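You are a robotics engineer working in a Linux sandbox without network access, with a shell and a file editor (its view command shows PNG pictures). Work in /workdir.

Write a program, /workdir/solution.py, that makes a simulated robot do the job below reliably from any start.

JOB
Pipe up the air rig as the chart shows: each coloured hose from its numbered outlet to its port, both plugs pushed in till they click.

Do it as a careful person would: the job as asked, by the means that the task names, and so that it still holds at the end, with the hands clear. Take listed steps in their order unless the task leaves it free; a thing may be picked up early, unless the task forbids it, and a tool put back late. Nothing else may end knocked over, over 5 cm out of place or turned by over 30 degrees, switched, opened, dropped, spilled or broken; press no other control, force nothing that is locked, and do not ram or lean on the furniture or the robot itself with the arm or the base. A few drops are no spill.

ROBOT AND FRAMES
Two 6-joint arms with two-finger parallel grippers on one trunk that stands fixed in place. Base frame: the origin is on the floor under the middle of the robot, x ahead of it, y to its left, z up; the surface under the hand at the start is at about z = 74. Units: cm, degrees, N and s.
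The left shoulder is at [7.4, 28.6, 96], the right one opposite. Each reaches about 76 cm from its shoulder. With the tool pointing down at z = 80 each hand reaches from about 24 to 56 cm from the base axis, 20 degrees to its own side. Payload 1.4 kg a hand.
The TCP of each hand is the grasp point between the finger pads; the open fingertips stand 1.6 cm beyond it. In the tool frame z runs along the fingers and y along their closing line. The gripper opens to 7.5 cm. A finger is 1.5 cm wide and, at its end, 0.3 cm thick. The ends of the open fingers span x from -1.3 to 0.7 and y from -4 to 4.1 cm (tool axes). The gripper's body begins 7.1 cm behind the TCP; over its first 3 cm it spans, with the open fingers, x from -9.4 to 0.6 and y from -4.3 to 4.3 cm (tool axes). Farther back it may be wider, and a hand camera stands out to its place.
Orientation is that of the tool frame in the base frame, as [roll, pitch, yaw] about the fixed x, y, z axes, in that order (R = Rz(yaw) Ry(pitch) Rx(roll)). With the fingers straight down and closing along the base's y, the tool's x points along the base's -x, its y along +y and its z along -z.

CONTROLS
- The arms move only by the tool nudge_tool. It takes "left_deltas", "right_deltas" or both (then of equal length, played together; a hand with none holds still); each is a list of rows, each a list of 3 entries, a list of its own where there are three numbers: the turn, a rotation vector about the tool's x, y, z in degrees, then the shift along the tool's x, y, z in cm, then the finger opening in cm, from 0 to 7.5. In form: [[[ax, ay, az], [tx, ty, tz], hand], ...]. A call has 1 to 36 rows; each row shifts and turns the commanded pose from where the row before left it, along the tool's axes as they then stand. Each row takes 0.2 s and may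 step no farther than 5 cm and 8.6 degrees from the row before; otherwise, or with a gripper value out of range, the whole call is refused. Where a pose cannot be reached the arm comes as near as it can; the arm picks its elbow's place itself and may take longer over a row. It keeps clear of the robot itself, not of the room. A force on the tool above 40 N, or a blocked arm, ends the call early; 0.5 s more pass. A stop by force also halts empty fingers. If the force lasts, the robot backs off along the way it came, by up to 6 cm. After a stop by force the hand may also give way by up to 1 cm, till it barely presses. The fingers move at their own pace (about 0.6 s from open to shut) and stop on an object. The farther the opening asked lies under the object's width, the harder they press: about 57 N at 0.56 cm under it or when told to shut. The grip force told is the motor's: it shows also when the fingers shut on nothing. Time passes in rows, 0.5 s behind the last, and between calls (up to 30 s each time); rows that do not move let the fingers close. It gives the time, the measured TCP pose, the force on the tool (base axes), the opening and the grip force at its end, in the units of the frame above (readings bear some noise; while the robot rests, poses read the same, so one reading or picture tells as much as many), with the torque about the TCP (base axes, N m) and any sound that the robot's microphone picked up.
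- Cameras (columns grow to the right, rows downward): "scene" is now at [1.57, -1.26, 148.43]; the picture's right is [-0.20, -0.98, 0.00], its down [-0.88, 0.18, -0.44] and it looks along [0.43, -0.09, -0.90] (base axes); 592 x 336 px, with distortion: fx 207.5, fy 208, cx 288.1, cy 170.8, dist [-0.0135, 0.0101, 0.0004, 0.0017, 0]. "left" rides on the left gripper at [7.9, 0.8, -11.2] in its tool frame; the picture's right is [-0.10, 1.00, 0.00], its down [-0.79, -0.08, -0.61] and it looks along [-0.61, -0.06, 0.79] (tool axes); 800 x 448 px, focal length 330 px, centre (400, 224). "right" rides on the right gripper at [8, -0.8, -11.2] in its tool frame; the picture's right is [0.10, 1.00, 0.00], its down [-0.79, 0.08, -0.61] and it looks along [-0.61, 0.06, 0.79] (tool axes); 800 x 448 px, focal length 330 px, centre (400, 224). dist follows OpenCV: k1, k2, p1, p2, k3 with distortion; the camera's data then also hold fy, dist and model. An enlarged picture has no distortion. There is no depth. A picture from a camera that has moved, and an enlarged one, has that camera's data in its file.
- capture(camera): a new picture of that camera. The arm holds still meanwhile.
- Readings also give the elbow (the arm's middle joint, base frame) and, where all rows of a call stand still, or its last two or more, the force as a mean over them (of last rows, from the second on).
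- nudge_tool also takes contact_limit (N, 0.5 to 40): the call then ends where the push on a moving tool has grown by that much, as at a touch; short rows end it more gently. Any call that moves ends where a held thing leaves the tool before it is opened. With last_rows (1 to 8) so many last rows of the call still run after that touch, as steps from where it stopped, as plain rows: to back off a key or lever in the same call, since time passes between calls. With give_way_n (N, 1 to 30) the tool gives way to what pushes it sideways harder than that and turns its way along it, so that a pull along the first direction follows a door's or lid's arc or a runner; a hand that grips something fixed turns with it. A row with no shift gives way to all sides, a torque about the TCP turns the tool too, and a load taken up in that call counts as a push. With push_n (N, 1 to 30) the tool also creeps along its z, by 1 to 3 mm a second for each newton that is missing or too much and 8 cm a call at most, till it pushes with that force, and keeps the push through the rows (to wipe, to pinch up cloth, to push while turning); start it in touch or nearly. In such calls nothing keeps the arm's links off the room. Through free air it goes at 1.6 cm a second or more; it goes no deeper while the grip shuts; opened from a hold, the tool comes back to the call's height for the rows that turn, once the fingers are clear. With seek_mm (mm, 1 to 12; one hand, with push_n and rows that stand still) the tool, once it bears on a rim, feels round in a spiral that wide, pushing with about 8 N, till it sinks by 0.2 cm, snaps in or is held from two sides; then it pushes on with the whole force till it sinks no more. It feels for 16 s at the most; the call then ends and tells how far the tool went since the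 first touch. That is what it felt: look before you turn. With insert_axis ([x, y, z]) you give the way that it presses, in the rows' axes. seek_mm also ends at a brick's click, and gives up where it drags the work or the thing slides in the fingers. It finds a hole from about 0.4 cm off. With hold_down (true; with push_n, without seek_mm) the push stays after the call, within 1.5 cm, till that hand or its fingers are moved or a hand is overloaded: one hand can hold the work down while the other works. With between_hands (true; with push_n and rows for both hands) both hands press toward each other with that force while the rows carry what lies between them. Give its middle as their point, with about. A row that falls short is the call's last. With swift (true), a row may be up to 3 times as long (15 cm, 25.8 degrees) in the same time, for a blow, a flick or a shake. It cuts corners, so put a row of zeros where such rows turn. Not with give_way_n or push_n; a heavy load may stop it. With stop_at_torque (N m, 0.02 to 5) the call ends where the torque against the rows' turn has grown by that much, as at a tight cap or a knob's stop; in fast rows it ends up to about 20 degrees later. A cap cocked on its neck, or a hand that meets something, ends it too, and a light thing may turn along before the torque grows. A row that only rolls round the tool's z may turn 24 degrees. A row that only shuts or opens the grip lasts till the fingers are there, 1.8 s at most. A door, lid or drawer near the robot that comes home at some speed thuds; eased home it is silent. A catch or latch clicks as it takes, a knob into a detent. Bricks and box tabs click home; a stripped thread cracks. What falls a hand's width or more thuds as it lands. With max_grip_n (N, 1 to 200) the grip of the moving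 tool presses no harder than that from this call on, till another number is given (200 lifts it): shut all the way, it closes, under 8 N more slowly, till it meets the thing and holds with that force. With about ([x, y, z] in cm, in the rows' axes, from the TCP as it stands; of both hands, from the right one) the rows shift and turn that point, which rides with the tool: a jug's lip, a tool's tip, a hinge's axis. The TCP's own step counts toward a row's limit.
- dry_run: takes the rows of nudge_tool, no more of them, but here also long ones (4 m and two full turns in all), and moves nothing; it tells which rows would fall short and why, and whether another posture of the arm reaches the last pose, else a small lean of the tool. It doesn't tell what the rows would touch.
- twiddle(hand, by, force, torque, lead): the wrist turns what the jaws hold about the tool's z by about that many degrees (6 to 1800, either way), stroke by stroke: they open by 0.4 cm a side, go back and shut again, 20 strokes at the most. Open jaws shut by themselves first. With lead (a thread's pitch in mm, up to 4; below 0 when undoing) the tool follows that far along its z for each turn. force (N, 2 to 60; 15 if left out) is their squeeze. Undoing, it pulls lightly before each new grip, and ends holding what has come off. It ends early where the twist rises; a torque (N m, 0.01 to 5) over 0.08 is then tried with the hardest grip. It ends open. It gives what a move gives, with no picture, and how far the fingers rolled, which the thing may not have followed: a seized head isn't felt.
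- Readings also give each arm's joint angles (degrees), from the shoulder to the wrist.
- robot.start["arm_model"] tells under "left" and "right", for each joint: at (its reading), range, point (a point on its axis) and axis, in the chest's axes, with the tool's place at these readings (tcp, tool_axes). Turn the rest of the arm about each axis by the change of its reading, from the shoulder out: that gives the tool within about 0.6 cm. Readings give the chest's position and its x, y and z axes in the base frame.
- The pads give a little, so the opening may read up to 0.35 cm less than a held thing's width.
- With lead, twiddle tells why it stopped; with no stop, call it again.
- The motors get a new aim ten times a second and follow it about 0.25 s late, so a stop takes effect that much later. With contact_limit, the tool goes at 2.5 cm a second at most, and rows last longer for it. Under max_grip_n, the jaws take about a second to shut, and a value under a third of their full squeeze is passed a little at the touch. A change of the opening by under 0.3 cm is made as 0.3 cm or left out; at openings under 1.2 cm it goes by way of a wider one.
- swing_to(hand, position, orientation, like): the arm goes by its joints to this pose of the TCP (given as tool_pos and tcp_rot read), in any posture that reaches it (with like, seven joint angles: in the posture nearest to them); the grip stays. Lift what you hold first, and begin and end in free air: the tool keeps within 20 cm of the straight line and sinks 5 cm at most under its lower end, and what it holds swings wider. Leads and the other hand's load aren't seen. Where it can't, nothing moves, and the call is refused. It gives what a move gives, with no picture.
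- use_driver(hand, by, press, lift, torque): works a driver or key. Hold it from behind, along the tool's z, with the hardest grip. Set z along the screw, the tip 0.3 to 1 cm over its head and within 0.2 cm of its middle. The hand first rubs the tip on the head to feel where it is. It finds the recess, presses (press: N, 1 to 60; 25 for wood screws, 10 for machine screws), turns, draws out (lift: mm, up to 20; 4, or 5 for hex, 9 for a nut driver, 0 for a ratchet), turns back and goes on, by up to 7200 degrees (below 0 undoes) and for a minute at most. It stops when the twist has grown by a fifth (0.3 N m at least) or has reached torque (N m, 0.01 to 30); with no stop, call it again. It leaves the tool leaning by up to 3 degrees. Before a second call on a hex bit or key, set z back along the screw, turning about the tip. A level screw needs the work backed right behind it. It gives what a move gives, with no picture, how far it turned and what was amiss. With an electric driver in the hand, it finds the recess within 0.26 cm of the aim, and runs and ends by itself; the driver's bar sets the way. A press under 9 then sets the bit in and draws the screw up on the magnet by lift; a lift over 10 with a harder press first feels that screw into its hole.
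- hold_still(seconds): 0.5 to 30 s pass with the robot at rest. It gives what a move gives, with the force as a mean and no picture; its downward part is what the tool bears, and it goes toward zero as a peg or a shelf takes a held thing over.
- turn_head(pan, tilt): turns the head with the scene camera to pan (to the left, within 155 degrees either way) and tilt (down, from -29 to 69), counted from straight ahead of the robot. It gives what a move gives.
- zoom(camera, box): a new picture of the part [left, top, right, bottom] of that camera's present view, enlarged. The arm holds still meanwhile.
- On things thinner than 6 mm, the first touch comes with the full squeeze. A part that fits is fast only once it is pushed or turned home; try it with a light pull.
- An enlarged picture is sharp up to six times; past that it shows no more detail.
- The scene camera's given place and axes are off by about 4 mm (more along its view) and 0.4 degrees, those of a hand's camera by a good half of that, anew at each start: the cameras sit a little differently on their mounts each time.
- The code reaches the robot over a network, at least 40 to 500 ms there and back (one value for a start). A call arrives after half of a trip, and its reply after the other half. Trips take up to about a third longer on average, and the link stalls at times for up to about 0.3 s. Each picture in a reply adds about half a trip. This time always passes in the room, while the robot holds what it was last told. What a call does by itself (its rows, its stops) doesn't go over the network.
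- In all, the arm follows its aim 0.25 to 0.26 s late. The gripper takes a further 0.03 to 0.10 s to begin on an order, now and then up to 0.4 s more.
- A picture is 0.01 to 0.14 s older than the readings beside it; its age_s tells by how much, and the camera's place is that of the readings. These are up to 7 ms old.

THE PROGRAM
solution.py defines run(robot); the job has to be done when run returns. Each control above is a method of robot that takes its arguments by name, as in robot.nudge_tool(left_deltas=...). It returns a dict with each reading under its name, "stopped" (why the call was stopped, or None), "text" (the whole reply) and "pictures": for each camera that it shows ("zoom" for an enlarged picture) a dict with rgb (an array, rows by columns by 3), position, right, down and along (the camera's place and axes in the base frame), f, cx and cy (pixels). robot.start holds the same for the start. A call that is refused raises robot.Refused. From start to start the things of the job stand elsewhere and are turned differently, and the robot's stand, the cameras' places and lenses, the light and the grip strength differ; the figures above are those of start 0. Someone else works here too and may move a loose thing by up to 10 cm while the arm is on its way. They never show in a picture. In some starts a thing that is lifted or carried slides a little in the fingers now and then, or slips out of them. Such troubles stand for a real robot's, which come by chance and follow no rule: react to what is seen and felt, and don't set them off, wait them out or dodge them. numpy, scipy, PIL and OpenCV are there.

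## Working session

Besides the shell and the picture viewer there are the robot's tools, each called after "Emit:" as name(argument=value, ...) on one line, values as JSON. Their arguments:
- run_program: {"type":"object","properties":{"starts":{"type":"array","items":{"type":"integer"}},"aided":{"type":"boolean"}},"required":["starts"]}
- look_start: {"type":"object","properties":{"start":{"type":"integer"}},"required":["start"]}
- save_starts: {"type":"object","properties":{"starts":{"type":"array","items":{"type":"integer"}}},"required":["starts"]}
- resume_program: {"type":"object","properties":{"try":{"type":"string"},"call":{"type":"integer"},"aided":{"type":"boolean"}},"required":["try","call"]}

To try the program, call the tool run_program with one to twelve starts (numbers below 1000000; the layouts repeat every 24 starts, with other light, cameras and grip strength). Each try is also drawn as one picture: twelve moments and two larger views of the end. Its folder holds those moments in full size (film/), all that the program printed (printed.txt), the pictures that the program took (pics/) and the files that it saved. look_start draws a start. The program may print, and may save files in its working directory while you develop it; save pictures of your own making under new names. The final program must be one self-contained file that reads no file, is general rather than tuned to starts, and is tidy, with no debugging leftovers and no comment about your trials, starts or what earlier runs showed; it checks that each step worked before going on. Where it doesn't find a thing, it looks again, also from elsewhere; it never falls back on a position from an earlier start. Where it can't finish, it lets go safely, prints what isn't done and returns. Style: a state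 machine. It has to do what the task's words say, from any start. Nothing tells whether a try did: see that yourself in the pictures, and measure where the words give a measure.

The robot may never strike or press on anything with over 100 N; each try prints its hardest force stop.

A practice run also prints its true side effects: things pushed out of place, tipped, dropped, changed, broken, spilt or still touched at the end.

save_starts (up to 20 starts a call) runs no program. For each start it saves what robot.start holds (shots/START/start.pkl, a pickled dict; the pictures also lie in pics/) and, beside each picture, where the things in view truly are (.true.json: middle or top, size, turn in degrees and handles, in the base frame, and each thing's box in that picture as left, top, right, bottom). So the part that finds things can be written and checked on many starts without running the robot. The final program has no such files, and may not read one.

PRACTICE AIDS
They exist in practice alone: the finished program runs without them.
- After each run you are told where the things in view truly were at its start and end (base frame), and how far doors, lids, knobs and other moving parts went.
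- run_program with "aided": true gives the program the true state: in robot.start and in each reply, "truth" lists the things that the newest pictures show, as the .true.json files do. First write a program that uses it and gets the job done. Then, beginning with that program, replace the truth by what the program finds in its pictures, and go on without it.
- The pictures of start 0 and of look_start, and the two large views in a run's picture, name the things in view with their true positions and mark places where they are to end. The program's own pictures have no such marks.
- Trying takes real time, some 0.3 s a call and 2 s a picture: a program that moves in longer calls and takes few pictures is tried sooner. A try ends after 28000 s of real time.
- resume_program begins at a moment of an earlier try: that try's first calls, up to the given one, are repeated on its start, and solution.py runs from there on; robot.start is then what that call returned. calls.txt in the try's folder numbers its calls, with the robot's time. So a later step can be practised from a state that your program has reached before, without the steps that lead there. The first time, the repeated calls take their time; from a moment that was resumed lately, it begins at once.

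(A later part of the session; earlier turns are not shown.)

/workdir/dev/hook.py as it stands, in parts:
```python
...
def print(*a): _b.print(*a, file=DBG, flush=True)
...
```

View /workdir/v/a.png

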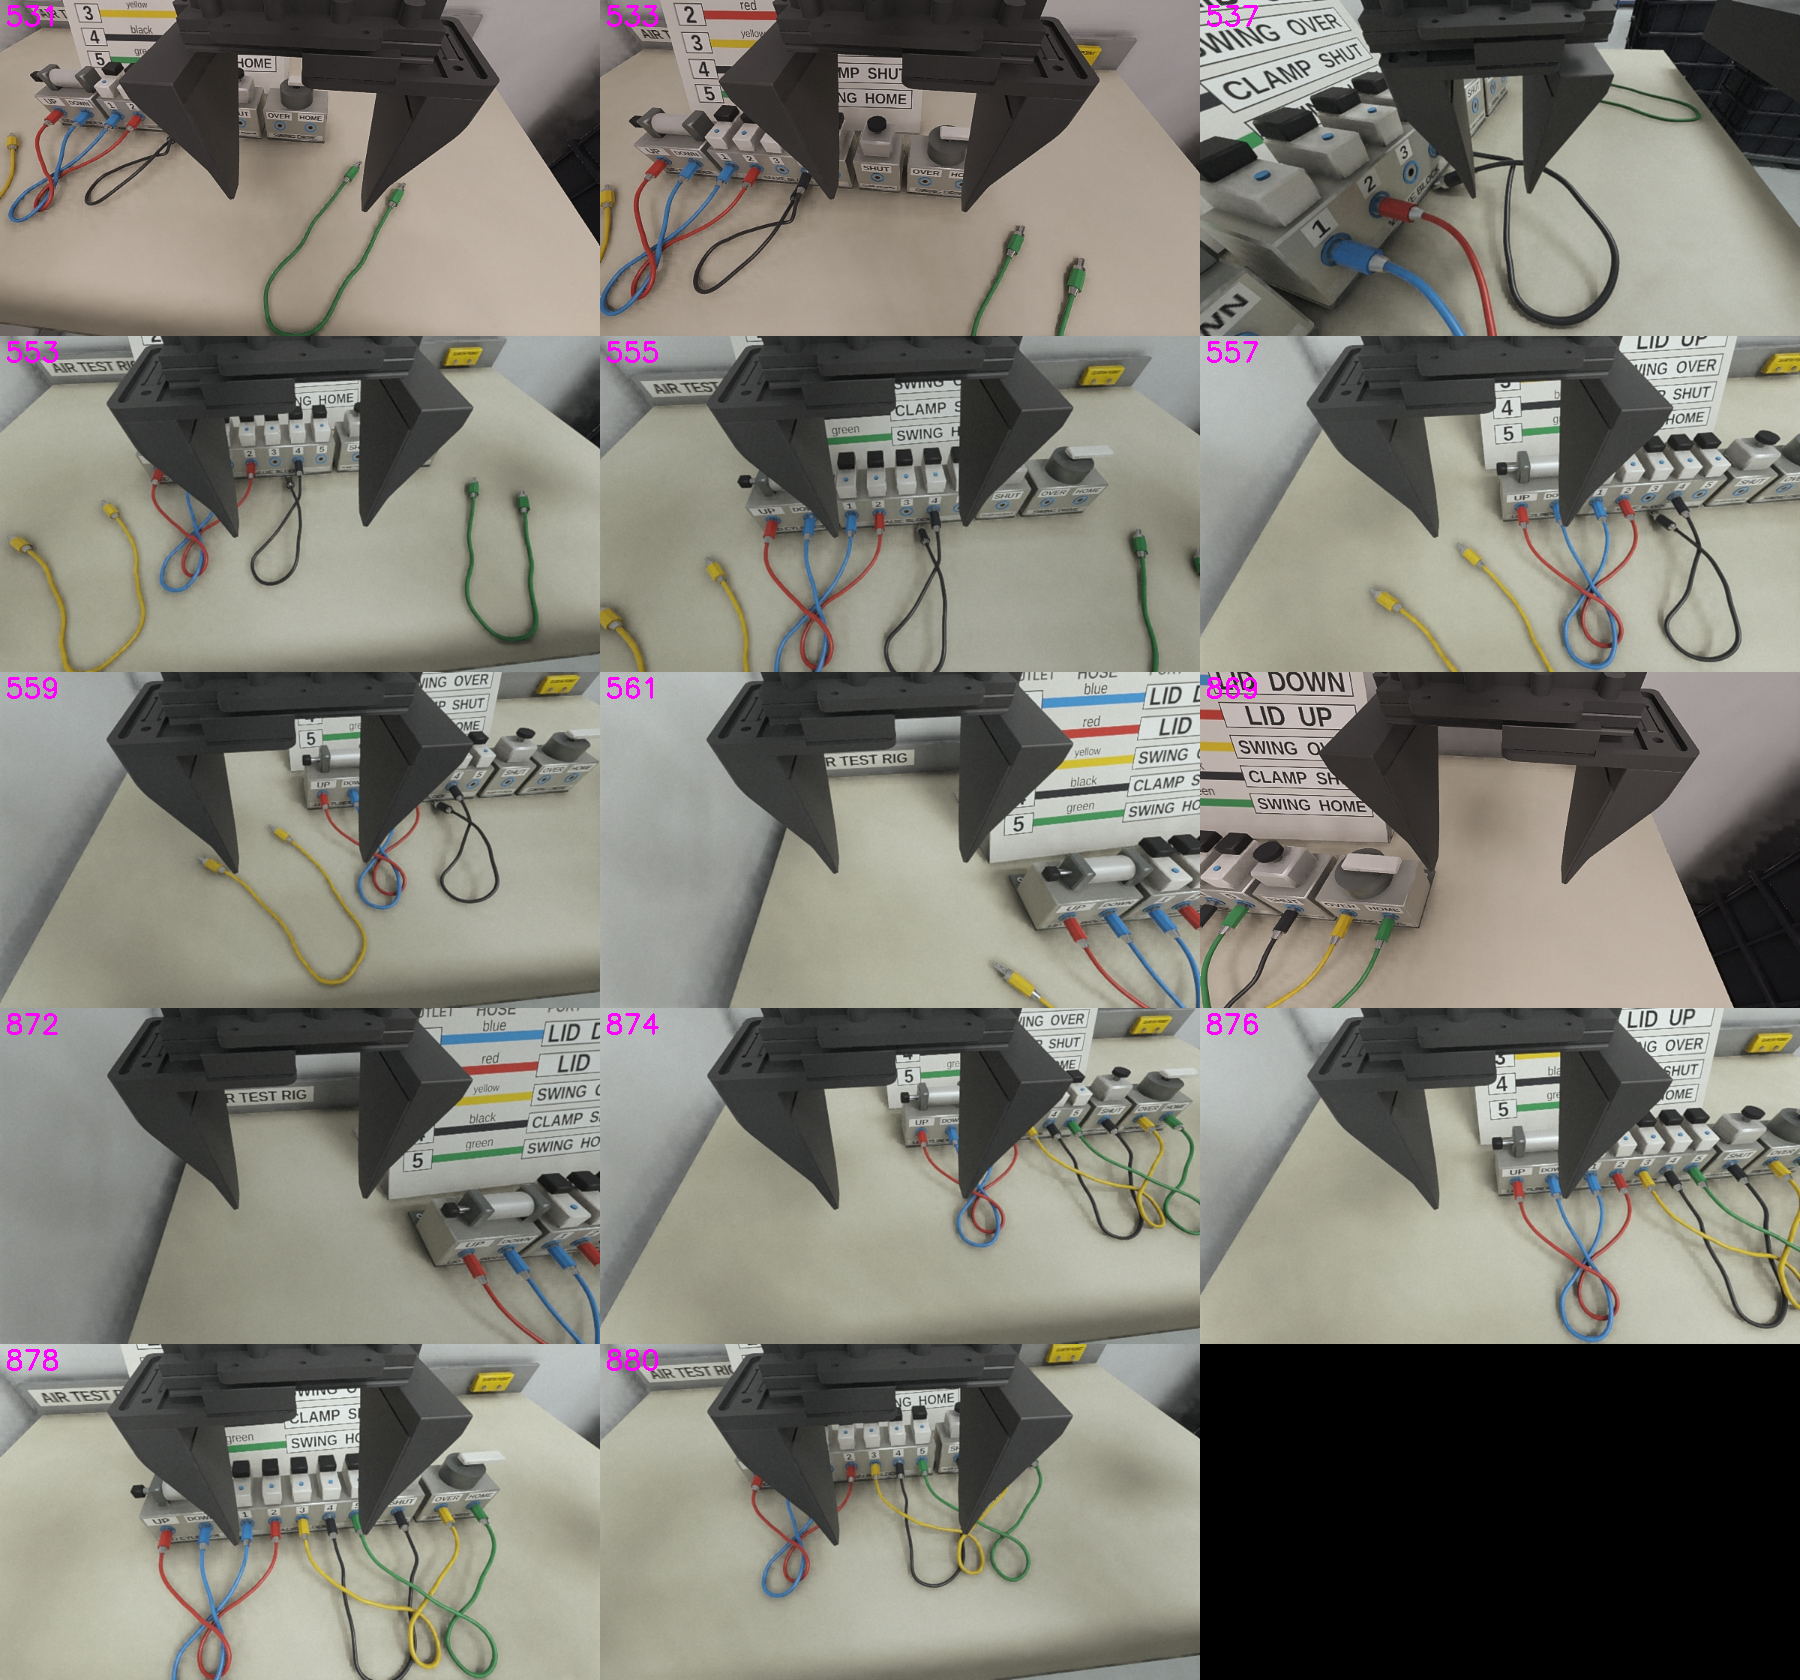

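Emit:
run_program(starts=[24600,24625,24650,24675,24700,24725,24750,24775,24800,24825,24850,24875])

```text
start 24600: the program ran to its end; ended at 1279 s after 765 calls; force stops 0; side effects: none; picture: runs/043_start24600/film.png
truly, at the start (base frame, cm): blue air hose middle [27.2, -10.3, 74.3]; blue hose plug middle [37.5, -4.2, 74.6], turned -77.0 degrees; blue hose plug middle [39.2, -11.2, 74.6], turned -77.0 degrees; red air hose middle [30.0, -24.5, 74.3]; red hose plug middle [41.3, -20.8, 74.6], turned -90.0 degrees; red hose plug middle [41.4, -28.0, 74.6], turned -90.0 degrees; yellow air hose middle [29.3, 15.0, 74.3]; yellow hose plug middle [42.3, 19.2, 74.6], turned -87.0 degrees; yellow hose plug middle [42.6, 12.0, 74.6], turned -87.0 degrees; black air hose middle [33.9, 1.0, 74.3]; black hose plug middle [44.9, 2.7, 74.6], turned -89.0 degrees; black hose plug middle [45.0, -4.5, 74.6], turned -89.0 degrees; green air hose middle [42.5, -37.7, 74.3]; green hose plug middle [56.1, -39.2, 74.6], turned -112.0 degrees; green hose plug middle [53.5, -45.9, 74.6], turned -112.0 degrees
truly, at the end (base frame, cm): blue air hose middle [36.8, 6.8, 76.1]; blue hose plug middle [47.4, 3.2, 77.6], turned -90.0 degrees; blue hose plug middle [47.4, 8.8, 77.6], turned -90.0 degrees; red air hose middle [38.1, 6.5, 76.2]; red hose plug middle [47.4, -0.6, 77.6], turned -90.0 degrees; red hose plug middle [47.4, 13.8, 77.6], turned -89.0 degrees; yellow air hose middle [37.1, -14.7, 76.2]; yellow hose plug middle [47.4, -24.8, 77.6], turned -91.0 degrees; yellow hose plug middle [47.4, -4.4, 77.6], turned -90.0 degrees; black air hose middle [37.5, -13.0, 75.8]; black hose plug middle [47.4, -18.2, 77.6], turned -90.0 degrees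; black hose plug middle [47.4, -8.2, 77.6], turned -90.0 degrees; green air hose middle [36.5, -21.0, 76.2]; green hose plug middle [47.4, -12.0, 77.6], turned -90.0 degrees
The blue plug is home in 1
The blue plug is home in LID DOWN
The red plug is home in 2
The red plug is home in LID UP
The black plug is home in 4
The black plug is home in CLAMP SHUT
The yellow plug is home in 3
The yellow plug is home in SWING OVER
The green plug is home in SWING HOME
The green plug is home in 5
All hoses are plugged in.

start 24625: the program ran to its end; ended at 1373 s after 747 calls; force stops 1, the hardest at 40 N; side effects: none; picture: runs/043_start24625/film.png
truly, at the start (base frame, cm): blue air hose middle [31.2, 6.1, 74.5]; blue hose plug middle [42.7, 3.8, 74.6], turned -117.0 degrees; blue hose plug middle [40.2, -1.4, 74.6], turned -114.0 degrees; red air hose middle [31.2, -6.4, 74.3]; red hose plug middle [43.1, -6.1, 74.6], turned -106.0 degrees; red hose plug middle [41.2, -13.0, 74.6], turned -106.0 degrees; yellow air hose middle [41.5, 27.5, 74.3]; yellow hose plug middle [50.8, 37.2, 74.6], turned -56.0 degrees; black air hose middle [28.2, 15.2, 74.3]; black hose plug middle [39.0, 20.4, 74.6], turned -81.0 degrees; black hose plug middle [40.0, 13.8, 74.6], turned -78.0 degrees; green air hose middle [27.8, -31.0, 74.3]; green hose plug middle [41.3, -29.1, 74.6], turned -98.0 degrees; green hose plug middle [40.4, -36.3, 74.6], turned -98.0 degrees
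truly, at the end (base frame, cm): blue air hose middle [36.9, 17.0, 75.9]; blue hose plug middle [47.4, 13.2, 77.6], turned -90.0 degrees; blue hose plug middle [47.4, 18.8, 77.6], turned -90.0 degrees; red air hose middle [37.9, 16.6, 76.2]; red hose plug middle [47.4, 9.4, 77.6], turned -90.0 degrees; red hose plug middle [47.4, 23.8, 77.6], turned -90.0 degrees; yellow air hose middle [37.2, -5.0, 76.2]; yellow hose plug middle [47.4, -14.8, 77.6], turned -90.0 degrees; yellow hose plug middle [47.4, 5.6, 77.6], turned -90.0 degrees; black air hose middle [37.3, -3.2, 75.9]; black hose plug middle [47.4, -8.2, 77.6], turned -90.0 degrees; black hose plug middle [47.4, 1.8, 77.6], turned -90.0 degrees; green air hose middle [36.5, -11.0, 76.2]; green hose plug middle [47.4, -19.8, 77.6], turned -90.0 degrees; green hose plug middle [47.4, -2.0, 77.6], turned -90.0 degrees
The blue plug is home in 1
The blue plug is home in LID DOWN
The red plug is home in 2
The red plug is home in LID UP
The black plug is home in 4
The black plug is home in CLAMP SHUT
The yellow plug is home in 3
The yellow plug is home in SWING OVER
The green plug is home in SWING HOME
The green plug is home in 5
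All hoses are plugged in.

start 24650: the program ran to its end; ended at 1125 s after 635 calls; force stops 0; side effects: none; picture: runs/043_start24650/film.png
truly, at the start (base frame, cm): blue air hose middle [32.2, 3.4, 74.3]; blue hose plug middle [44.0, 4.8, 74.6], turned -100.0 degrees; blue hose plug middle [42.7, -2.2, 74.6], turned -100.0 degrees; red air hose middle [31.3, -8.4, 74.3]; red hose plug middle [43.2, -7.9, 74.6], turned -106.0 degrees; red hose plug middle [41.3, -14.9, 74.6], turned -106.0 degrees; yellow air hose middle [52.7, 40.7, 74.3]; yellow hose plug middle [66.3, 39.5, 74.6], turned -110.0 degrees; yellow hose plug middle [63.8, 32.8, 74.6], turned -110.0 degrees; black air hose middle [33.4, 21.1, 74.3]; black hose plug middle [45.0, 24.2, 74.6], turned -92.0 degrees; black hose plug middle [44.7, 17.0, 74.6], turned -92.0 degrees; green air hose middle [31.3, -30.9, 74.3]; green hose plug middle [44.2, -26.5, 74.6], turned -86.0 degrees; green hose plug middle [44.7, -33.7, 74.6], turned -86.0 degrees
truly, at the end (base frame, cm): blue air hose middle [36.9, 17.0, 75.9]; blue hose plug middle [47.4, 13.2, 77.6], turned -90.0 degrees; blue hose plug middle [47.4, 18.8, 77.6], turned -90.0 degrees; red air hose middle [38.0, 16.6, 76.2]; red hose plug middle [47.4, 9.4, 77.6], turned -90.0 degrees; red hose plug middle [47.4, 23.8, 77.6], turned -90.0 degrees; yellow air hose middle [37.3, -4.9, 76.2]; yellow hose plug middle [47.4, -14.8, 77.6], turned -90.0 degrees; yellow hose plug middle [47.4, 5.6, 77.6], turned -90.0 degrees; black air hose middle [37.3, -3.3, 75.9]; black hose plug middle [47.4, -8.2, 77.6], turned -90.0 degrees; black hose plug middle [47.4, 1.8, 77.6], turned -90.0 degrees; green air hose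 middle [36.5, -11.1, 76.2]; green hose plug middle [47.4, -19.8, 77.6], turned -90.0 degrees; green hose plug middle [47.4, -2.0, 77.6], turned -90.0 degrees
The blue plug is home in 1
The blue plug is home in LID DOWN
The red plug is home in 2
The red plug is home in LID UP
The black plug is home in 4
The black plug is home in CLAMP SHUT
The yellow plug is home in 3
The yellow plug is home in SWING OVER
The green plug is home in SWING HOME
The green plug is home in 5
All hoses are plugged in.

start 24675: the program ran to its end; ended at 1312 s after 738 calls; force stops 0; side effects: none; picture: runs/043_start24675/film.png
truly, at the start (base frame, cm): blue air hose middle [32.0, 6.2, 74.3]; blue hose plug middle [42.6, 11.5, 74.6], turned -81.0 degrees; blue hose plug middle [43.8, 4.3, 74.6], turned -81.0 degrees; red air hose middle [39.1, -4.1, 74.3]; red hose plug middle [51.0, -4.4, 74.6], turned -109.0 degrees; red hose plug middle [48.7, -11.2, 74.6], turned -109.0 degrees; yellow air hose middle [46.7, 40.6, 74.3]; yellow hose plug middle [59.5, 35.9, 74.6], turned -95.0 degrees; black air hose middle [38.4, 30.5, 74.3]; black hose plug middle [50.4, 30.3, 74.6], turned -108.0 degrees; black hose plug middle [48.1, 23.4, 74.6], turned -108.0 degrees; green air hose middle [41.7, -25.8, 74.3]; green hose plug middle [51.2, -16.0, 74.6], turned -59.0 degrees; green hose plug middle [54.9, -22.2, 74.6], turned -60.0 degrees
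truly, at the end (base frame, cm): blue air hose middle [41.8, 21.4, 76.0]; blue hose plug middle [52.4, 18.2, 77.6], turned -90.0 degrees; blue hose plug middle [52.4, 23.8, 77.6], turned -90.0 degrees; red air hose middle [43.1, 21.5, 76.2]; red hose plug middle [52.4, 14.4, 77.6], turned -90.0 degrees; red hose plug middle [52.4, 28.8, 77.6], turned -90.0 degrees; yellow air hose middle [42.5, -0.2, 76.2]; yellow hose plug middle [52.4, -9.8, 77.6], turned -90.0 degrees; yellow hose plug middle [52.4, 10.6, 77.6], turned -90.0 degrees; black air hose middle [42.3, 1.8, 75.8]; black hose plug middle [52.4, -3.2, 77.5], turned -90.0 degrees; black hose plug middle [52.4, 6.8, 77.6], turned -90.0 degrees; green air hose middle [41.5, -6.0, 76.2]; green hose plug middle [52.4, -14.8, 77.6], turned -90.0 degrees; green hose plug middle [52.4, 3.0, 77.6], turned -90.0 degrees
The blue plug is home in 1
The blue plug is home in LID DOWN
The red plug is home in 2
The red plug is home in LID UP
The black plug is home in 4
The black plug is home in CLAMP SHUT
The yellow plug is home in 3
The yellow plug is home in SWING OVER
The green plug is home in SWING HOME
The green plug is home in 5
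All hoses are plugged in.

start 24700: the program ran to its end; ended at 1230 s after 713 calls; force stops 0; side effects: none; picture: runs/043_start24700/film.png
truly, at the start (base frame, cm): blue air hose middle [28.0, 3.2, 74.3]; blue hose plug middle [40.1, 6.0, 74.6], turned -90.0 degrees; blue hose plug middle [38.5, 1.0, 74.6], turned -80.0 degrees; red air hose middle [32.8, -7.9, 74.3]; red hose plug middle [44.6, -10.8, 74.6], turned -115.0 degrees; red hose plug middle [40.5, -16.7, 74.6], turned -123.0 degrees; yellow air hose middle [48.9, 43.5, 74.3]; yellow hose plug middle [61.3, 37.9, 74.6], turned -130.0 degrees; yellow hose plug middle [56.7, 32.3, 74.6], turned -130.0 degrees; black air hose middle [32.8, 27.0, 74.3]; black hose plug middle [44.2, 23.5, 74.6], turned -125.0 degrees; black hose plug middle [40.1, 17.6, 74.6], turned -125.0 degrees; green air hose middle [34.2, -18.0, 74.3]; green hose plug middle [47.0, -22.7, 74.6], turned -125.0 degrees; green hose plug middle [42.9, -28.6, 74.6], turned -125.0 degrees
truly, at the end (base frame, cm): blue air hose middle [36.9, 17.0, 75.9]; blue hose plug middle [47.4, 13.2, 77.6], turned -90.0 degrees; blue hose plug middle [47.4, 18.8, 77.6], turned -89.0 degrees; red air hose middle [38.0, 16.5, 76.2]; red hose plug middle [47.4, 9.4, 77.6], turned -90.0 degrees; red hose plug middle [47.4, 23.8, 77.6], turned -90.0 degrees; yellow air hose middle [42.0, -7.6, 77.4]; yellow hose plug middle [47.4, 5.6, 77.6], turned -90.0 degrees; yellow hose plug middle [47.4, -14.8, 77.6], turned 91.0 degrees; black air hose middle [37.4, -3.2, 75.7]; black hose plug middle [47.4, -8.2, 77.6], turned -90.0 degrees; black hose plug middle [47.4, 1.8, 77.6], turned -90.0 degrees; green air hose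 middle [39.3, -7.1, 77.1]; green hose plug middle [47.4, -2.0, 77.6], turned -90.0 degrees; green hose plug middle [47.4, -19.8, 77.6], turned -91.0 degrees
The blue plug is home in 1
The blue plug is home in LID DOWN
The red plug is home in 2
The red plug is home in LID UP
The black plug is home in 4
The black plug is home in CLAMP SHUT
Trouble: the fingers shut on 1.9 cm
The yellow plug is home in 3
The yellow plug is home in SWING OVER
The green plug is home in SWING HOME
The green plug is home in 5
All hoses are plugged in.

start 24725: the program ran to its end; ended at 1437 s after 727 calls; force stops 0; side effects: none; picture: runs/043_start24725/film.png
truly, at the start (base frame, cm): blue air hose middle [26.1, -0.4, 74.3]; blue hose plug middle [35.4, 6.9, 74.6], turned -70.0 degrees; blue hose plug middle [38.0, 0.4, 74.6], turned -68.0 degrees; red air hose middle [31.5, -24.1, 74.3]; red hose plug middle [39.9, -15.6, 74.6], turned -62.0 degrees; red hose plug middle [43.3, -22.0, 74.6], turned -62.0 degrees; yellow air hose middle [35.4, 32.3, 74.3]; yellow hose plug middle [49.0, 32.0, 74.6], turned -106.0 degrees; yellow hose plug middle [47.0, 25.1, 74.6], turned -106.0 degrees; black air hose middle [33.6, 14.1, 74.3]; black hose plug middle [45.5, 12.7, 74.6], turned -114.0 degrees; black hose plug middle [42.6, 6.2, 74.6], turned -115.0 degrees; green air hose middle [55.7, -28.0, 74.3]; green hose plug middle [68.6, -22.6, 74.6], turned -118.0 degrees; green hose plug middle [65.2, -29.0, 74.6], turned -118.0 degrees
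truly, at the end (base frame, cm): blue air hose middle [36.2, 10.6, 75.8]; blue hose plug middle [47.4, 13.8, 77.6], turned -90.0 degrees; blue hose plug middle [47.4, 8.2, 77.6], turned -90.0 degrees; red air hose middle [38.0, 11.9, 76.4]; red hose plug middle [47.4, 4.4, 77.6], turned -90.0 degrees; red hose plug middle [47.4, 18.8, 77.6], turned -90.0 degrees; yellow air hose middle [37.5, -10.1, 76.7]; yellow hose plug middle [47.4, 0.6, 77.6], turned -90.0 degrees; yellow hose plug middle [47.4, -19.8, 77.6], turned 90.0 degrees; black air hose middle [37.3, -8.3, 76.0]; black hose plug middle [47.4, -13.2, 77.6], turned -90.0 degrees; black hose plug middle [47.4, -3.2, 77.6], turned -90.0 degrees; green air hose middle [35.9, -19.3, 76.3]; green hose plug middle [47.4, -7.0, 77.6], turned -90.0 degrees; green hose plug middle [47.4, -24.8, 77.6], turned -90.0 degrees
The black plug is home in 4
Trouble: the hand has no room
Trouble: the hand has no room
The black plug is home in CLAMP SHUT
The blue plug is home in LID DOWN
The blue plug is home in 1
The red plug is home in 2
The red plug is home in LID UP
The yellow plug is home in 3
The yellow plug is home in SWING OVER
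The green plug is home in SWING HOME
The green plug is home in 5
All hoses are plugged in.

start 24750: the program ran to its end; ended at 1261 s after 686 calls; force stops 0; side effects: none; picture: runs/043_start24750/film.png
truly, at the start (base frame, cm): blue air hose middle [34.6, 15.5, 74.3]; blue hose plug middle [46.3, 18.5, 74.6], turned -93.0 degrees; blue hose plug middle [45.6, 11.2, 74.6], turned -91.0 degrees; red air hose middle [35.7, -11.5, 74.3]; red hose plug middle [42.9, -2.0, 74.6], turned -55.0 degrees; red hose plug middle [47.1, -7.9, 74.6], turned -55.0 degrees; yellow air hose middle [48.2, 46.2, 74.3]; yellow hose plug middle [61.0, 41.3, 74.6], turned -126.0 degrees; yellow hose plug middle [56.7, 35.5, 74.6], turned -126.0 degrees; black air hose middle [33.1, 17.5, 74.4]; black hose plug middle [43.6, 21.8, 74.6], turned -84.0 degrees; black hose plug middle [45.1, 16.9, 74.6], turned -79.0 degrees; green air hose middle [44.8, -24.3, 74.3]; green hose plug middle [58.3, -25.9, 74.6], turned -112.0 degrees; green hose plug middle [55.7, -32.6, 74.6], turned -112.0 degrees
truly, at the end (base frame, cm): blue air hose middle [41.4, 22.9, 76.2]; blue hose plug middle [52.4, 23.8, 77.6], turned -90.0 degrees; blue hose plug middle [52.4, 18.2, 77.6], turned -90.0 degrees; red air hose middle [42.8, 21.9, 76.3]; red hose plug middle [52.4, 14.4, 77.6], turned -90.0 degrees; red hose plug middle [52.4, 28.8, 77.6], turned -89.0 degrees; yellow air hose middle [43.9, -1.2, 77.7]; yellow hose plug middle [52.4, 10.6, 77.6], turned -90.0 degrees; yellow hose plug middle [52.4, -9.8, 77.6], turned -45.0 degrees; black air hose middle [45.4, -2.5, 75.7]; black hose plug middle [52.4, 6.8, 77.6], turned -89.0 degrees; black hose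 plug middle [52.4, -3.2, 77.6], turned -91.0 degrees; green air hose middle [41.1, -5.5, 77.0]; green hose plug middle [52.4, -14.8, 77.6], turned -90.0 degrees; green hose plug middle [52.4, 3.0, 77.6], turned -90.0 degrees
The black plug is home in 4
The black plug is home in CLAMP SHUT
The blue plug is home in LID DOWN
The blue plug is home in 1
The red plug is home in 2
The red plug is home in LID UP
The yellow plug is home in 3
The yellow plug is home in SWING OVER
The green plug is home in SWING HOME
The green plug is home in 5
All hoses are plugged in.

start 24775: the program ran to its end; ended at 1141 s after 659 calls; force stops 0; side effects: none; picture: runs/043_start24775/film.png
truly, at the start (base frame, cm): blue air hose middle [32.7, 7.9, 74.3]; blue hose plug middle [42.9, 14.7, 74.6], turned -72.0 degrees; blue hose plug middle [44.2, 7.4, 74.6], turned -73.0 degrees; red air hose middle [34.1, -1.1, 74.3]; red hose plug middle [44.7, 1.3, 74.6], turned -99.0 degrees; red hose plug middle [46.2, -4.4, 74.6], turned -93.0 degrees; yellow air hose middle [38.0, 46.1, 74.3]; yellow hose plug middle [50.9, 50.6, 74.6], turned -86.0 degrees; yellow hose plug middle [51.3, 43.4, 74.6], turned -86.0 degrees; black air hose middle [35.9, 19.6, 74.3]; black hose plug middle [45.3, 27.0, 74.6], turned -69.0 degrees; black hose plug middle [47.9, 20.2, 74.6], turned -69.0 degrees; green air hose middle [53.8, -13.2, 74.4]; green hose plug middle [67.2, -10.6, 74.6], turned -128.0 degrees; green hose plug middle [62.8, -16.3, 74.6], turned -128.0 degrees
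truly, at the end (base frame, cm): blue air hose middle [41.9, 27.0, 75.9]; blue hose plug middle [52.4, 23.2, 77.6], turned -90.0 degrees; blue hose plug middle [52.4, 28.8, 77.6], turned -90.0 degrees; red air hose middle [42.9, 26.6, 76.2]; red hose plug middle [52.4, 19.4, 77.6], turned -90.0 degrees; red hose plug middle [52.4, 33.8, 77.6], turned -90.0 degrees; yellow air hose middle [42.2, 5.3, 76.1]; yellow hose plug middle [52.4, -4.8, 77.6], turned -90.0 degrees; yellow hose plug middle [52.4, 15.6, 77.6], turned -90.0 degrees; black air hose middle [42.3, 6.7, 75.8]; black hose plug middle [52.4, 1.8, 77.6], turned -90.0 degrees; black hose plug middle [52.4, 11.8, 77.6], turned -90.0 degrees; green air hose middle [42.6, -1.6, 76.2]; green hose plug middle [52.4, -9.8, 77.6], turned -90.0 degrees; green hose plug middle [52.4, 8.0, 77.6], turned -90.0 degrees
The blue plug is home in 1
The blue plug is home in LID DOWN
The red plug is home in 2
The red plug is home in LID UP
The black plug is home in 4
The black plug is home in CLAMP SHUT
The yellow plug is home in 3
The yellow plug is home in SWING OVER
The green plug is home in SWING HOME
The green plug is home in 5
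All hoses are plugged in.

start 24800: the program ran to its end; ended at 1768 s after 866 calls; force stops 1, the hardest at 40 N; side effects: none; picture: runs/043_start24800/film.png
truly, at the start (base frame, cm): blue air hose middle [38.9, 3.7, 74.3]; blue hose plug middle [50.6, 6.4, 74.6], turned -94.0 degrees; blue hose plug middle [50.0, -0.8, 74.6], turned -94.0 degrees; red air hose middle [25.9, -4.3, 74.3]; red hose plug middle [35.9, 3.3, 74.7], turned -67.0 degrees; red hose plug middle [37.6, -5.2, 74.6], turned -75.0 degrees; yellow air hose middle [54.4, 32.3, 74.3]; yellow hose plug middle [64.5, 41.4, 74.6], turned -64.0 degrees; yellow hose plug middle [67.7, 34.9, 74.6], turned -64.0 degrees; black air hose middle [39.7, 13.8, 74.3]; black hose plug middle [47.1, 23.1, 74.6], turned -56.0 degrees; black hose plug middle [51.2, 17.2, 74.6], turned -56.0 degrees; green air hose middle [33.4, -27.8, 74.3]; green hose plug middle [47.0, -26.6, 74.6], turned -100.0 degrees; green hose plug middle [45.8, -33.7, 74.6], turned -100.0 degrees
truly, at the end (base frame, cm): blue air hose middle [43.4, 17.9, 76.5]; blue hose plug middle [52.3, 13.2, 77.6], turned -89.0 degrees; blue hose plug middle [52.4, 18.8, 77.6], turned -89.0 degrees; red air hose middle [41.5, 16.2, 75.9]; red hose plug middle [52.4, 23.8, 77.6], turned -89.0 degrees; red hose plug middle [52.4, 9.4, 77.6], turned -90.0 degrees; yellow air hose middle [44.2, -5.9, 77.1]; yellow hose plug middle [52.4, 5.6, 77.6], turned -89.0 degrees; yellow hose plug middle [52.4, -14.8, 77.6], turned -91.0 degrees; black air hose middle [42.9, -5.9, 77.1]; black hose plug middle [52.4, -8.2, 77.6], turned -90.0 degrees; black hose plug middle [52.4, 1.8, 77.6], turned -89.0 degrees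; green air hose middle [41.1, -10.6, 76.9]; green hose plug middle [52.4, -2.0, 77.6], turned -90.0 degrees
The blue plug is home in 1
The blue plug is home in LID DOWN
The red plug is home in 2
Trouble: the fingers shut on 0.4 cm
The red plug is home in LID UP
The black plug is home in 4
Trouble: the fingers shut on 0.3 cm
The black plug is home in CLAMP SHUT
The yellow plug is home in 3
The yellow plug is home in SWING OVER
The green plug is home in SWING HOME
The green plug is home in 5
All hoses are plugged in.

start 24825: the program ran to its end; ended at 1388 s after 788 calls; force stops 0; side effects: none; picture: runs/043_start24825/film.png
truly, at the start (base frame, cm): blue air hose middle [37.8, 1.1, 74.3]; blue hose plug middle [49.6, -0.4, 74.6], turned -115.0 degrees; blue hose plug middle [46.6, -6.9, 74.6], turned -115.0 degrees; red air hose middle [37.9, -21.2, 74.3]; red hose plug middle [47.3, -14.0, 74.6], turned -68.0 degrees; red hose plug middle [49.5, -19.7, 74.6], turned -65.0 degrees; yellow air hose middle [48.9, 23.0, 74.3]; yellow hose plug middle [58.9, 31.2, 74.6], turned -56.0 degrees; black air hose middle [34.3, 16.9, 74.3]; black hose plug middle [46.2, 16.4, 74.6], turned -110.0 degrees; black hose plug middle [43.7, 9.6, 74.6], turned -110.0 degrees; green air hose middle [33.4, -32.7, 74.4]; green hose plug middle [46.0, -29.9, 74.6], turned 107.0 degrees; green hose plug middle [45.3, -36.8, 74.8], turned 62.0 degrees
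truly, at the end (base frame, cm): blue air hose middle [41.7, 10.9, 76.0]; blue hose plug middle [52.4, 8.2, 77.6], turned -90.0 degrees; blue hose plug middle [52.4, 13.8, 77.6], turned -90.0 degrees; red air hose middle [43.1, 11.1, 76.3]; red hose plug middle [52.4, 4.4, 77.6], turned -90.0 degrees; red hose plug middle [52.4, 18.8, 77.6], turned -89.0 degrees; yellow air hose middle [40.8, -10.7, 76.4]; yellow hose plug middle [52.4, 0.6, 77.6], turned 90.0 degrees; black air hose middle [45.8, -13.6, 76.5]; black hose plug middle [52.4, -13.2, 77.6], turned -89.0 degrees; black hose plug middle [52.4, -3.2, 77.6], turned -89.0 degrees; green air hose middle [41.9, -15.6, 76.6]; green hose plug middle [52.4, -24.8, 77.6], turned 89.0 degrees; green hose plug middle [52.4, -7.0, 77.6], turned 90.0 degrees
The blue plug is home in 1
The blue plug is home in LID DOWN
The red plug is home in 2
The red plug is home in LID UP
The black plug is home in 4
The black plug is home in CLAMP SHUT
The yellow plug is home in 3
Trouble: a move was stopped: stopped in row 7 (left hand): the held thing left the tool; the commanded pose is now the measured one
The yellow plug is home in SWING OVER
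The green plug is home in SWING HOME
The green plug is home in 5
The yellow plug is home in 3
All hoses are plugged in.

start 24850: the program ran to its end; ended at 1361 s after 792 calls; force stops 0; side effects: none; picture: runs/043_start24850/film.png
truly, at the start (base frame, cm): blue air hose middle [37.8, 5.6, 74.3]; blue hose plug middle [50.4, 5.6, 74.6], turned -125.0 degrees; blue hose plug middle [46.3, -0.3, 74.6], turned -125.0 degrees; red air hose middle [36.8, -5.4, 74.3]; red hose plug middle [48.6, -7.3, 74.6], turned -117.0 degrees; red hose plug middle [45.3, -13.7, 74.6], turned -117.0 degrees; yellow air hose middle [36.8, 21.2, 74.3]; yellow hose plug middle [48.7, 27.9, 74.6], turned -76.0 degrees; yellow hose plug middle [50.4, 20.9, 74.6], turned -76.0 degrees; black air hose middle [30.1, 12.1, 74.4]; black hose plug middle [40.8, 16.3, 74.7], turned -84.0 degrees; black hose plug middle [42.1, 10.1, 74.6], turned -85.0 degrees; green air hose middle [43.2, -35.9, 74.3]; green hose plug middle [52.3, -25.7, 74.6], turned -57.0 degrees; green hose plug middle [56.3, -31.7, 74.6], turned -57.0 degrees
truly, at the end (base frame, cm): blue air hose middle [41.8, 16.7, 76.1]; blue hose plug middle [52.4, 13.2, 77.6], turned -90.0 degrees; blue hose plug middle [52.4, 18.8, 77.6], turned -90.0 degrees; red air hose middle [43.0, 16.6, 76.2]; red hose plug middle [52.4, 9.4, 77.6], turned -90.0 degrees; red hose plug middle [52.4, 23.8, 77.6], turned -89.0 degrees; yellow air hose middle [40.1, -4.5, 75.8]; yellow hose plug middle [52.4, 5.6, 77.6], turned -90.0 degrees; yellow hose plug middle [52.4, -14.8, 77.6], turned -90.0 degrees; black air hose middle [42.3, -3.8, 76.0]; black hose plug middle [52.4, -8.2, 77.6], turned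 -90.0 degrees; black hose plug middle [52.4, 1.8, 77.6], turned -90.0 degrees; green air hose middle [41.5, -11.2, 76.1]; green hose plug middle [52.4, -19.8, 77.6], turned -91.0 degrees; green hose plug middle [52.4, -2.0, 77.6], turned -90.0 degrees
The blue plug is home in 1
The blue plug is home in LID DOWN
The red plug is home in 2
The red plug is home in LID UP
The black plug is home in 4
The black plug is home in CLAMP SHUT
The yellow plug is home in 3
The yellow plug is home in SWING OVER
The green plug is home in SWING HOME
The green plug is home in 5
All hoses are plugged in.

start 24875: the program ran to its end; ended at 1063 s after 619 calls; force stops 0; side effects: none; picture: runs/043_start24875/film.png
truly, at the start (base frame, cm): blue air hose middle [30.9, 6.9, 74.3]; blue hose plug middle [42.8, 6.0, 74.6], turned -112.0 degrees; blue hose plug middle [40.2, -0.7, 74.6], turned -112.0 degrees; red air hose middle [29.0, -17.8, 74.3]; red hose plug middle [37.5, -9.4, 74.6], turned -63.0 degrees; red hose plug middle [40.8, -15.8, 74.6], turned -63.0 degrees; yellow air hose middle [37.4, 29.4, 74.3]; yellow hose plug middle [46.4, 39.7, 74.6], turned -57.0 degrees; yellow hose plug middle [50.3, 33.6, 74.6], turned -56.0 degrees; black air hose middle [32.9, 19.9, 74.5]; black hose plug middle [44.3, 23.0, 74.7], turned -91.0 degrees; black hose plug middle [44.3, 16.2, 74.6], turned -92.0 degrees; green air hose middle [53.4, -25.4, 74.4]; green hose plug middle [64.6, -16.7, 74.6], turned -81.0 degrees; green hose plug middle [65.7, -23.8, 74.6], turned -81.0 degrees
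truly, at the end (base frame, cm): blue air hose middle [36.8, 16.0, 76.0]; blue hose plug middle [47.4, 13.2, 77.6], turned -90.0 degrees; blue hose plug middle [47.4, 18.8, 77.6], turned -90.0 degrees; red air hose middle [38.0, 15.9, 76.3]; red hose plug middle [47.4, 9.4, 77.6], turned -90.0 degrees; red hose plug middle [47.4, 23.8, 77.6], turned -89.0 degrees; yellow air hose middle [39.3, -5.9, 76.9]; yellow hose plug middle [47.4, 5.6, 77.6], turned -90.0 degrees; yellow hose plug middle [47.4, -14.8, 77.6], turned -90.0 degrees; black air hose middle [37.7, -5.3, 75.9]; black hose plug middle [47.4, -8.2, 77.6], turned -90.0 degrees; black hose plug middle [47.4, 1.8, 77.6], turned -90.0 degrees; green air hose middle [36.3, -10.6, 76.4]; green hose plug middle [47.4, -19.8, 77.6], turned -91.0 degrees; green hose plug middle [47.4, -2.0, 77.6], turned -90.0 degrees
The blue plug is home in 1
The blue plug is home in LID DOWN
The red plug is home in 2
The red plug is home in LID UP
The black plug is home in 4
The black plug is home in CLAMP SHUT
The yellow plug is home in 3
The yellow plug is home in SWING OVER
The green plug is home in SWING HOME
The green plug is home in 5
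All hoses are plugged in.
```

```bash
cd /workdir/runs; python - <<'E'
import glob,cv2,numpy as np
rows=[]
for r in ('043_start24600','043_start24800','043_start24825'):
    P=[f for f in glob.glob(r+'/pics/*.png')]
    P.sort(key=lambda f:int(f.split('/')[-1].split('_')[0]))
    R=[f for f in P[-8:] if 'right' in f]
    print(r,[f.split('/')[-1] for f in P[-8:]])
    ims=[]
    for f in R:
        im=cv2.imread(f)[::-1,::-1][60:400,100:700].copy(); cv2.putText(im,r[-5:]+' '+f.split('/')[-1][:4],(5,25),0,0.8,(255,0,255),2); ims.append(im)
    ims=(ims+[ims[0]*0]*3)[:3]
    rows.append(np.hstack(ims))
cv2.imwrite('/workdir/v/a.png',np.vstack(rows))
E
python - <<'E'
L=[l.split() for l in open('/workdir/runs/043_start24825/calls.txt')]
s=''.join({'nudge_tool':'n','capture':'C','zoom':'Z','swing_to':'S'}[l[3]] for l in L)
for i in range(400,len(s),100): print(i+1,s[i:i+100], L[i][1])
E
```

```text
043_start24600 ['809_right.png', '811_right.png', '813_right.png', '815_right.png', '817_right.png', '820_left.png', '823_left.png', '825_left.png']
043_start24800 ['914_right.png', '916_right.png', '918_right.png', '922_left.png', '924_left.png', '926_left.png', '928_left.png', '930_left.png']
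043_start24825 ['833_left.png', '835_left.png', '837_left.png', '839_left.png', '842_right.png', '844_right.png', '846_right.png', '848_right.png']
401 SnCnnnnnnnnnnnZnnnnnnnnnnnnCnCnCnCnnCnCnCnCSnCnnnnnnnnnZnnSnnnnnnnnnnCnCnCnCnSnCnCnCnCnSnCnnnnnnnnnn 704.4
501 SnnnCnCnCnCnSnCnCnCnCnSnCnnnnnnnnnnnCnCnCnCnnCnCnCnCnSnCnnnnnnnnnnnCnCnCnCnnCnCnCnCSnCnnnnnnnnnnnnCn 886.8
601 CnCnCnnCnCnCnCnSnCnnnnnnnnnnZnnnnSnnnnnnnnCnCnCnCnSnCnCnCnCnSnCnnnnnnnnnnZnnnnSnnnnnnnnCnCnCnCnSnCnC 1057.4
701 nCnCnSnCnnnnnnnnnZnnSnnZnnSnnnnnnnnnnCnCnCnCnSnCnCnCnCSnnnnnnnnnnnnnnnCnCnCnCnnCnCnCnCnn 1234.7
```

View /workdir/v/a.png

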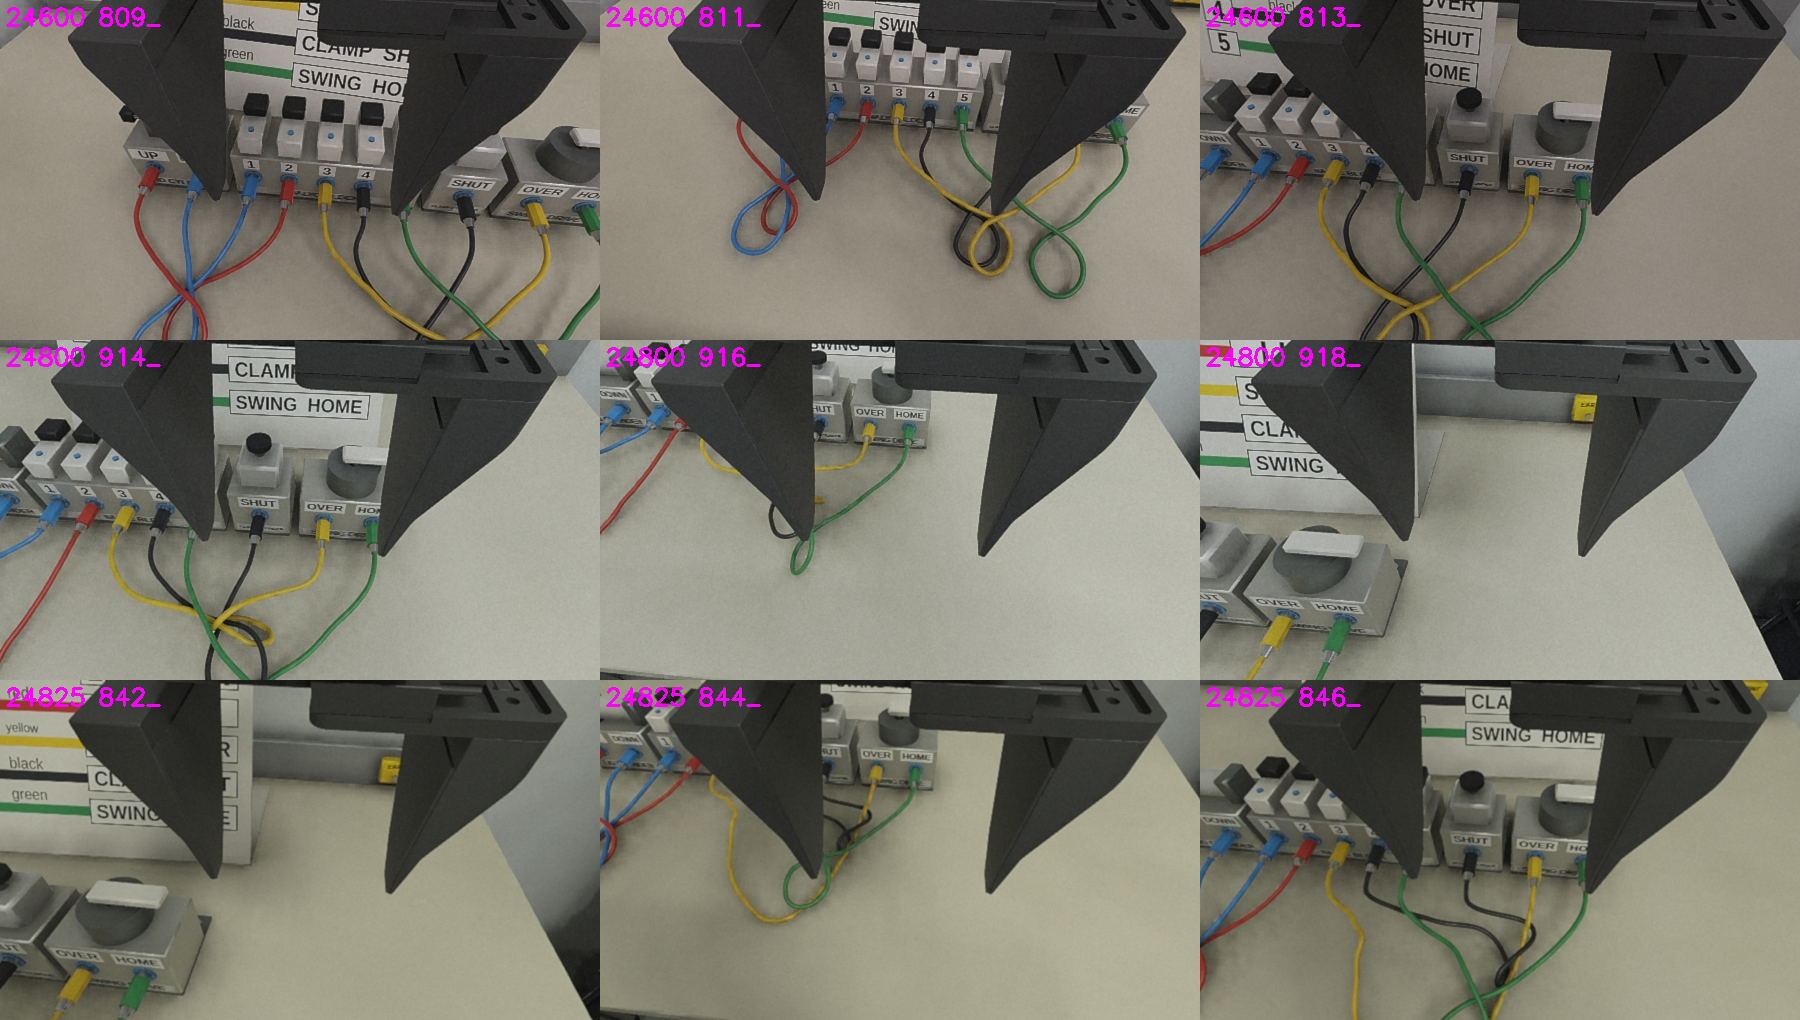

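```bash
cd /workdir/runs/043_start24825; python - <<'E'
import glob,cv2,numpy as np
L=[l.split() for l in open('calls.txt')]
caps=[int(l[0]) for l in L if l[3] in('capture','zoom')]
P=[f for f in glob.glob('pics/*.png') if not f.startswith('pics/000')]
P.sort(key=lambda f:int(f.split('/')[1].split('_')[0]))
m=dict(zip(caps,P))
sel=[c for c in caps if 470<=c<=513]
print(sel)
sel=[sel[1],sel[2],[c for c in sel if c<500][-1]]+[c for c in sel if c>500][:3]
ims=[]
for c in sel:
    im=cv2.resize(cv2.imread(m[c])[::-1,::-1],(600,336)); cv2.putText(im,str(c),(5,25),0,0.9,(255,0,255),2); ims.append(im)
cv2.imwrite('/workdir/v/a.png',np.vstack([np.hstack(ims[i:i+3]) for i in range(0,len(ims),3)]))
E
cd /workdir; md5sum solution.py runs/043_start24875/solution.py runs/042_start24300/solution.py; grep -nE "open\(|pickle|truth|start [0-9]|run [0-9]|TODO|debug" solution.py; cat runs/04[23]_*/printed.txt | sort | uniq -c | sort -rn | cut -c1-150
```

```text
[470, 472, 474, 476, 480, 482, 484, 486, 490, 505, 507, 509, 511]
3bf77fd19da9035ea9561ef78321562d  solution.py
3bf77fd19da9035ea9561ef78321562d  runs/043_start24875/solution.py
3bf77fd19da9035ea9561ef78321562d  runs/042_start24300/solution.py
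     25 The yellow plug is home in 3
     25 The black plug is home in 4
     24 The yellow plug is home in SWING OVER
     24 The red plug is home in LID UP
     24 The red plug is home in 2
     24 The green plug is home in SWING HOME
     24 The green plug is home in 5
     24 The blue plug is home in LID DOWN
     24 The blue plug is home in 1
     24 The black plug is home in CLAMP SHUT
     24 All hoses are plugged in.
      2 Trouble: the hand has no room
      2 The yellow hose is caught on something.
      1 Trouble: the hose is not where it was
      1 Trouble: the fingers shut on 2.0 cm
      1 Trouble: the fingers shut on 1.9 cm
      1 Trouble: the fingers shut on 0.4 cm
      1 Trouble: the fingers shut on 0.3 cm
      1 Trouble: a move was stopped: stopped in row 7 (left hand): the held thing left the tool; the commanded pose is now the measured one
      1 Trouble: a move was stopped: stopped in row 20 (left hand): the arm was blocked; the commanded pose is now the measured one
```

View /workdir/v/a.png

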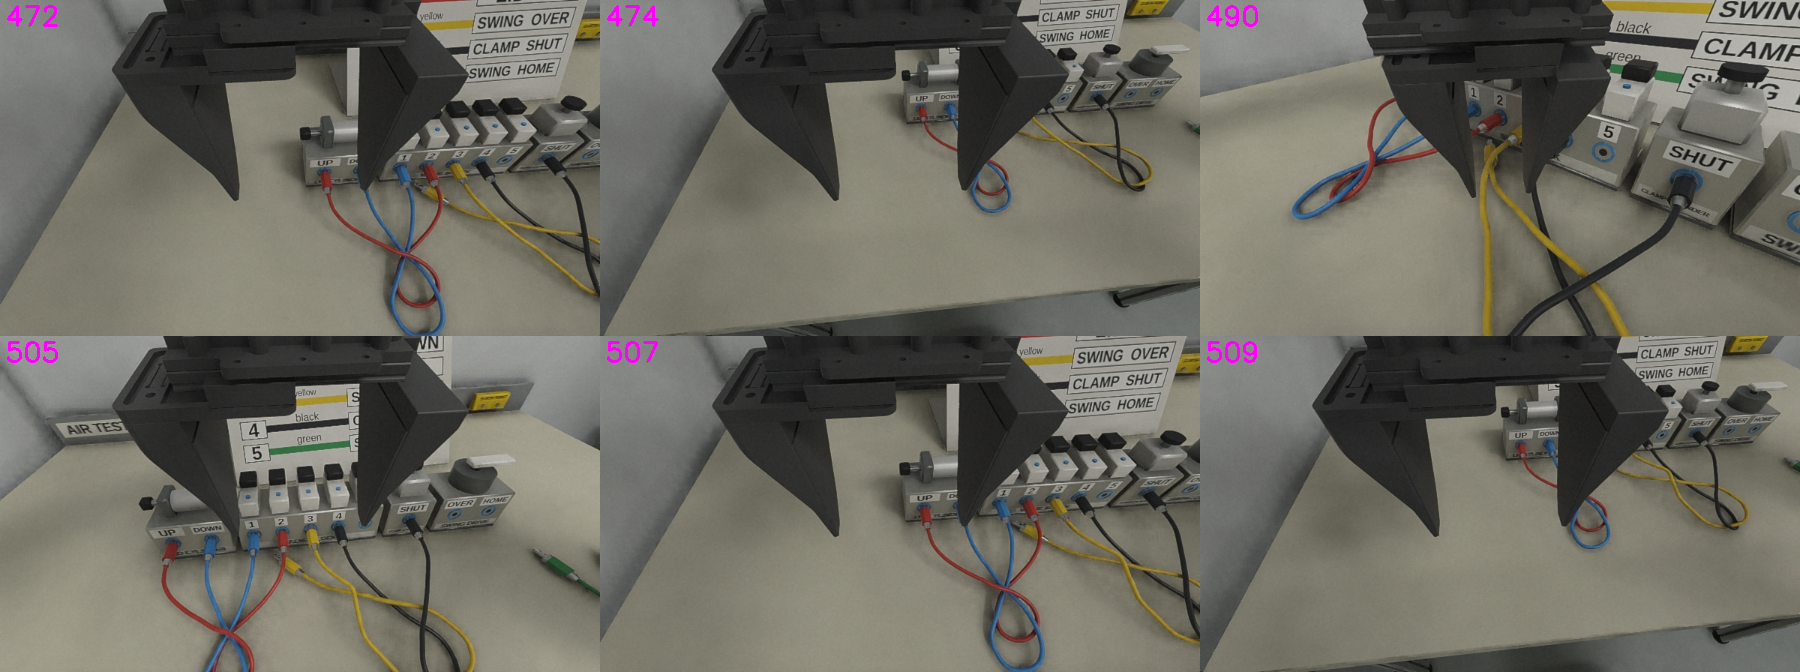

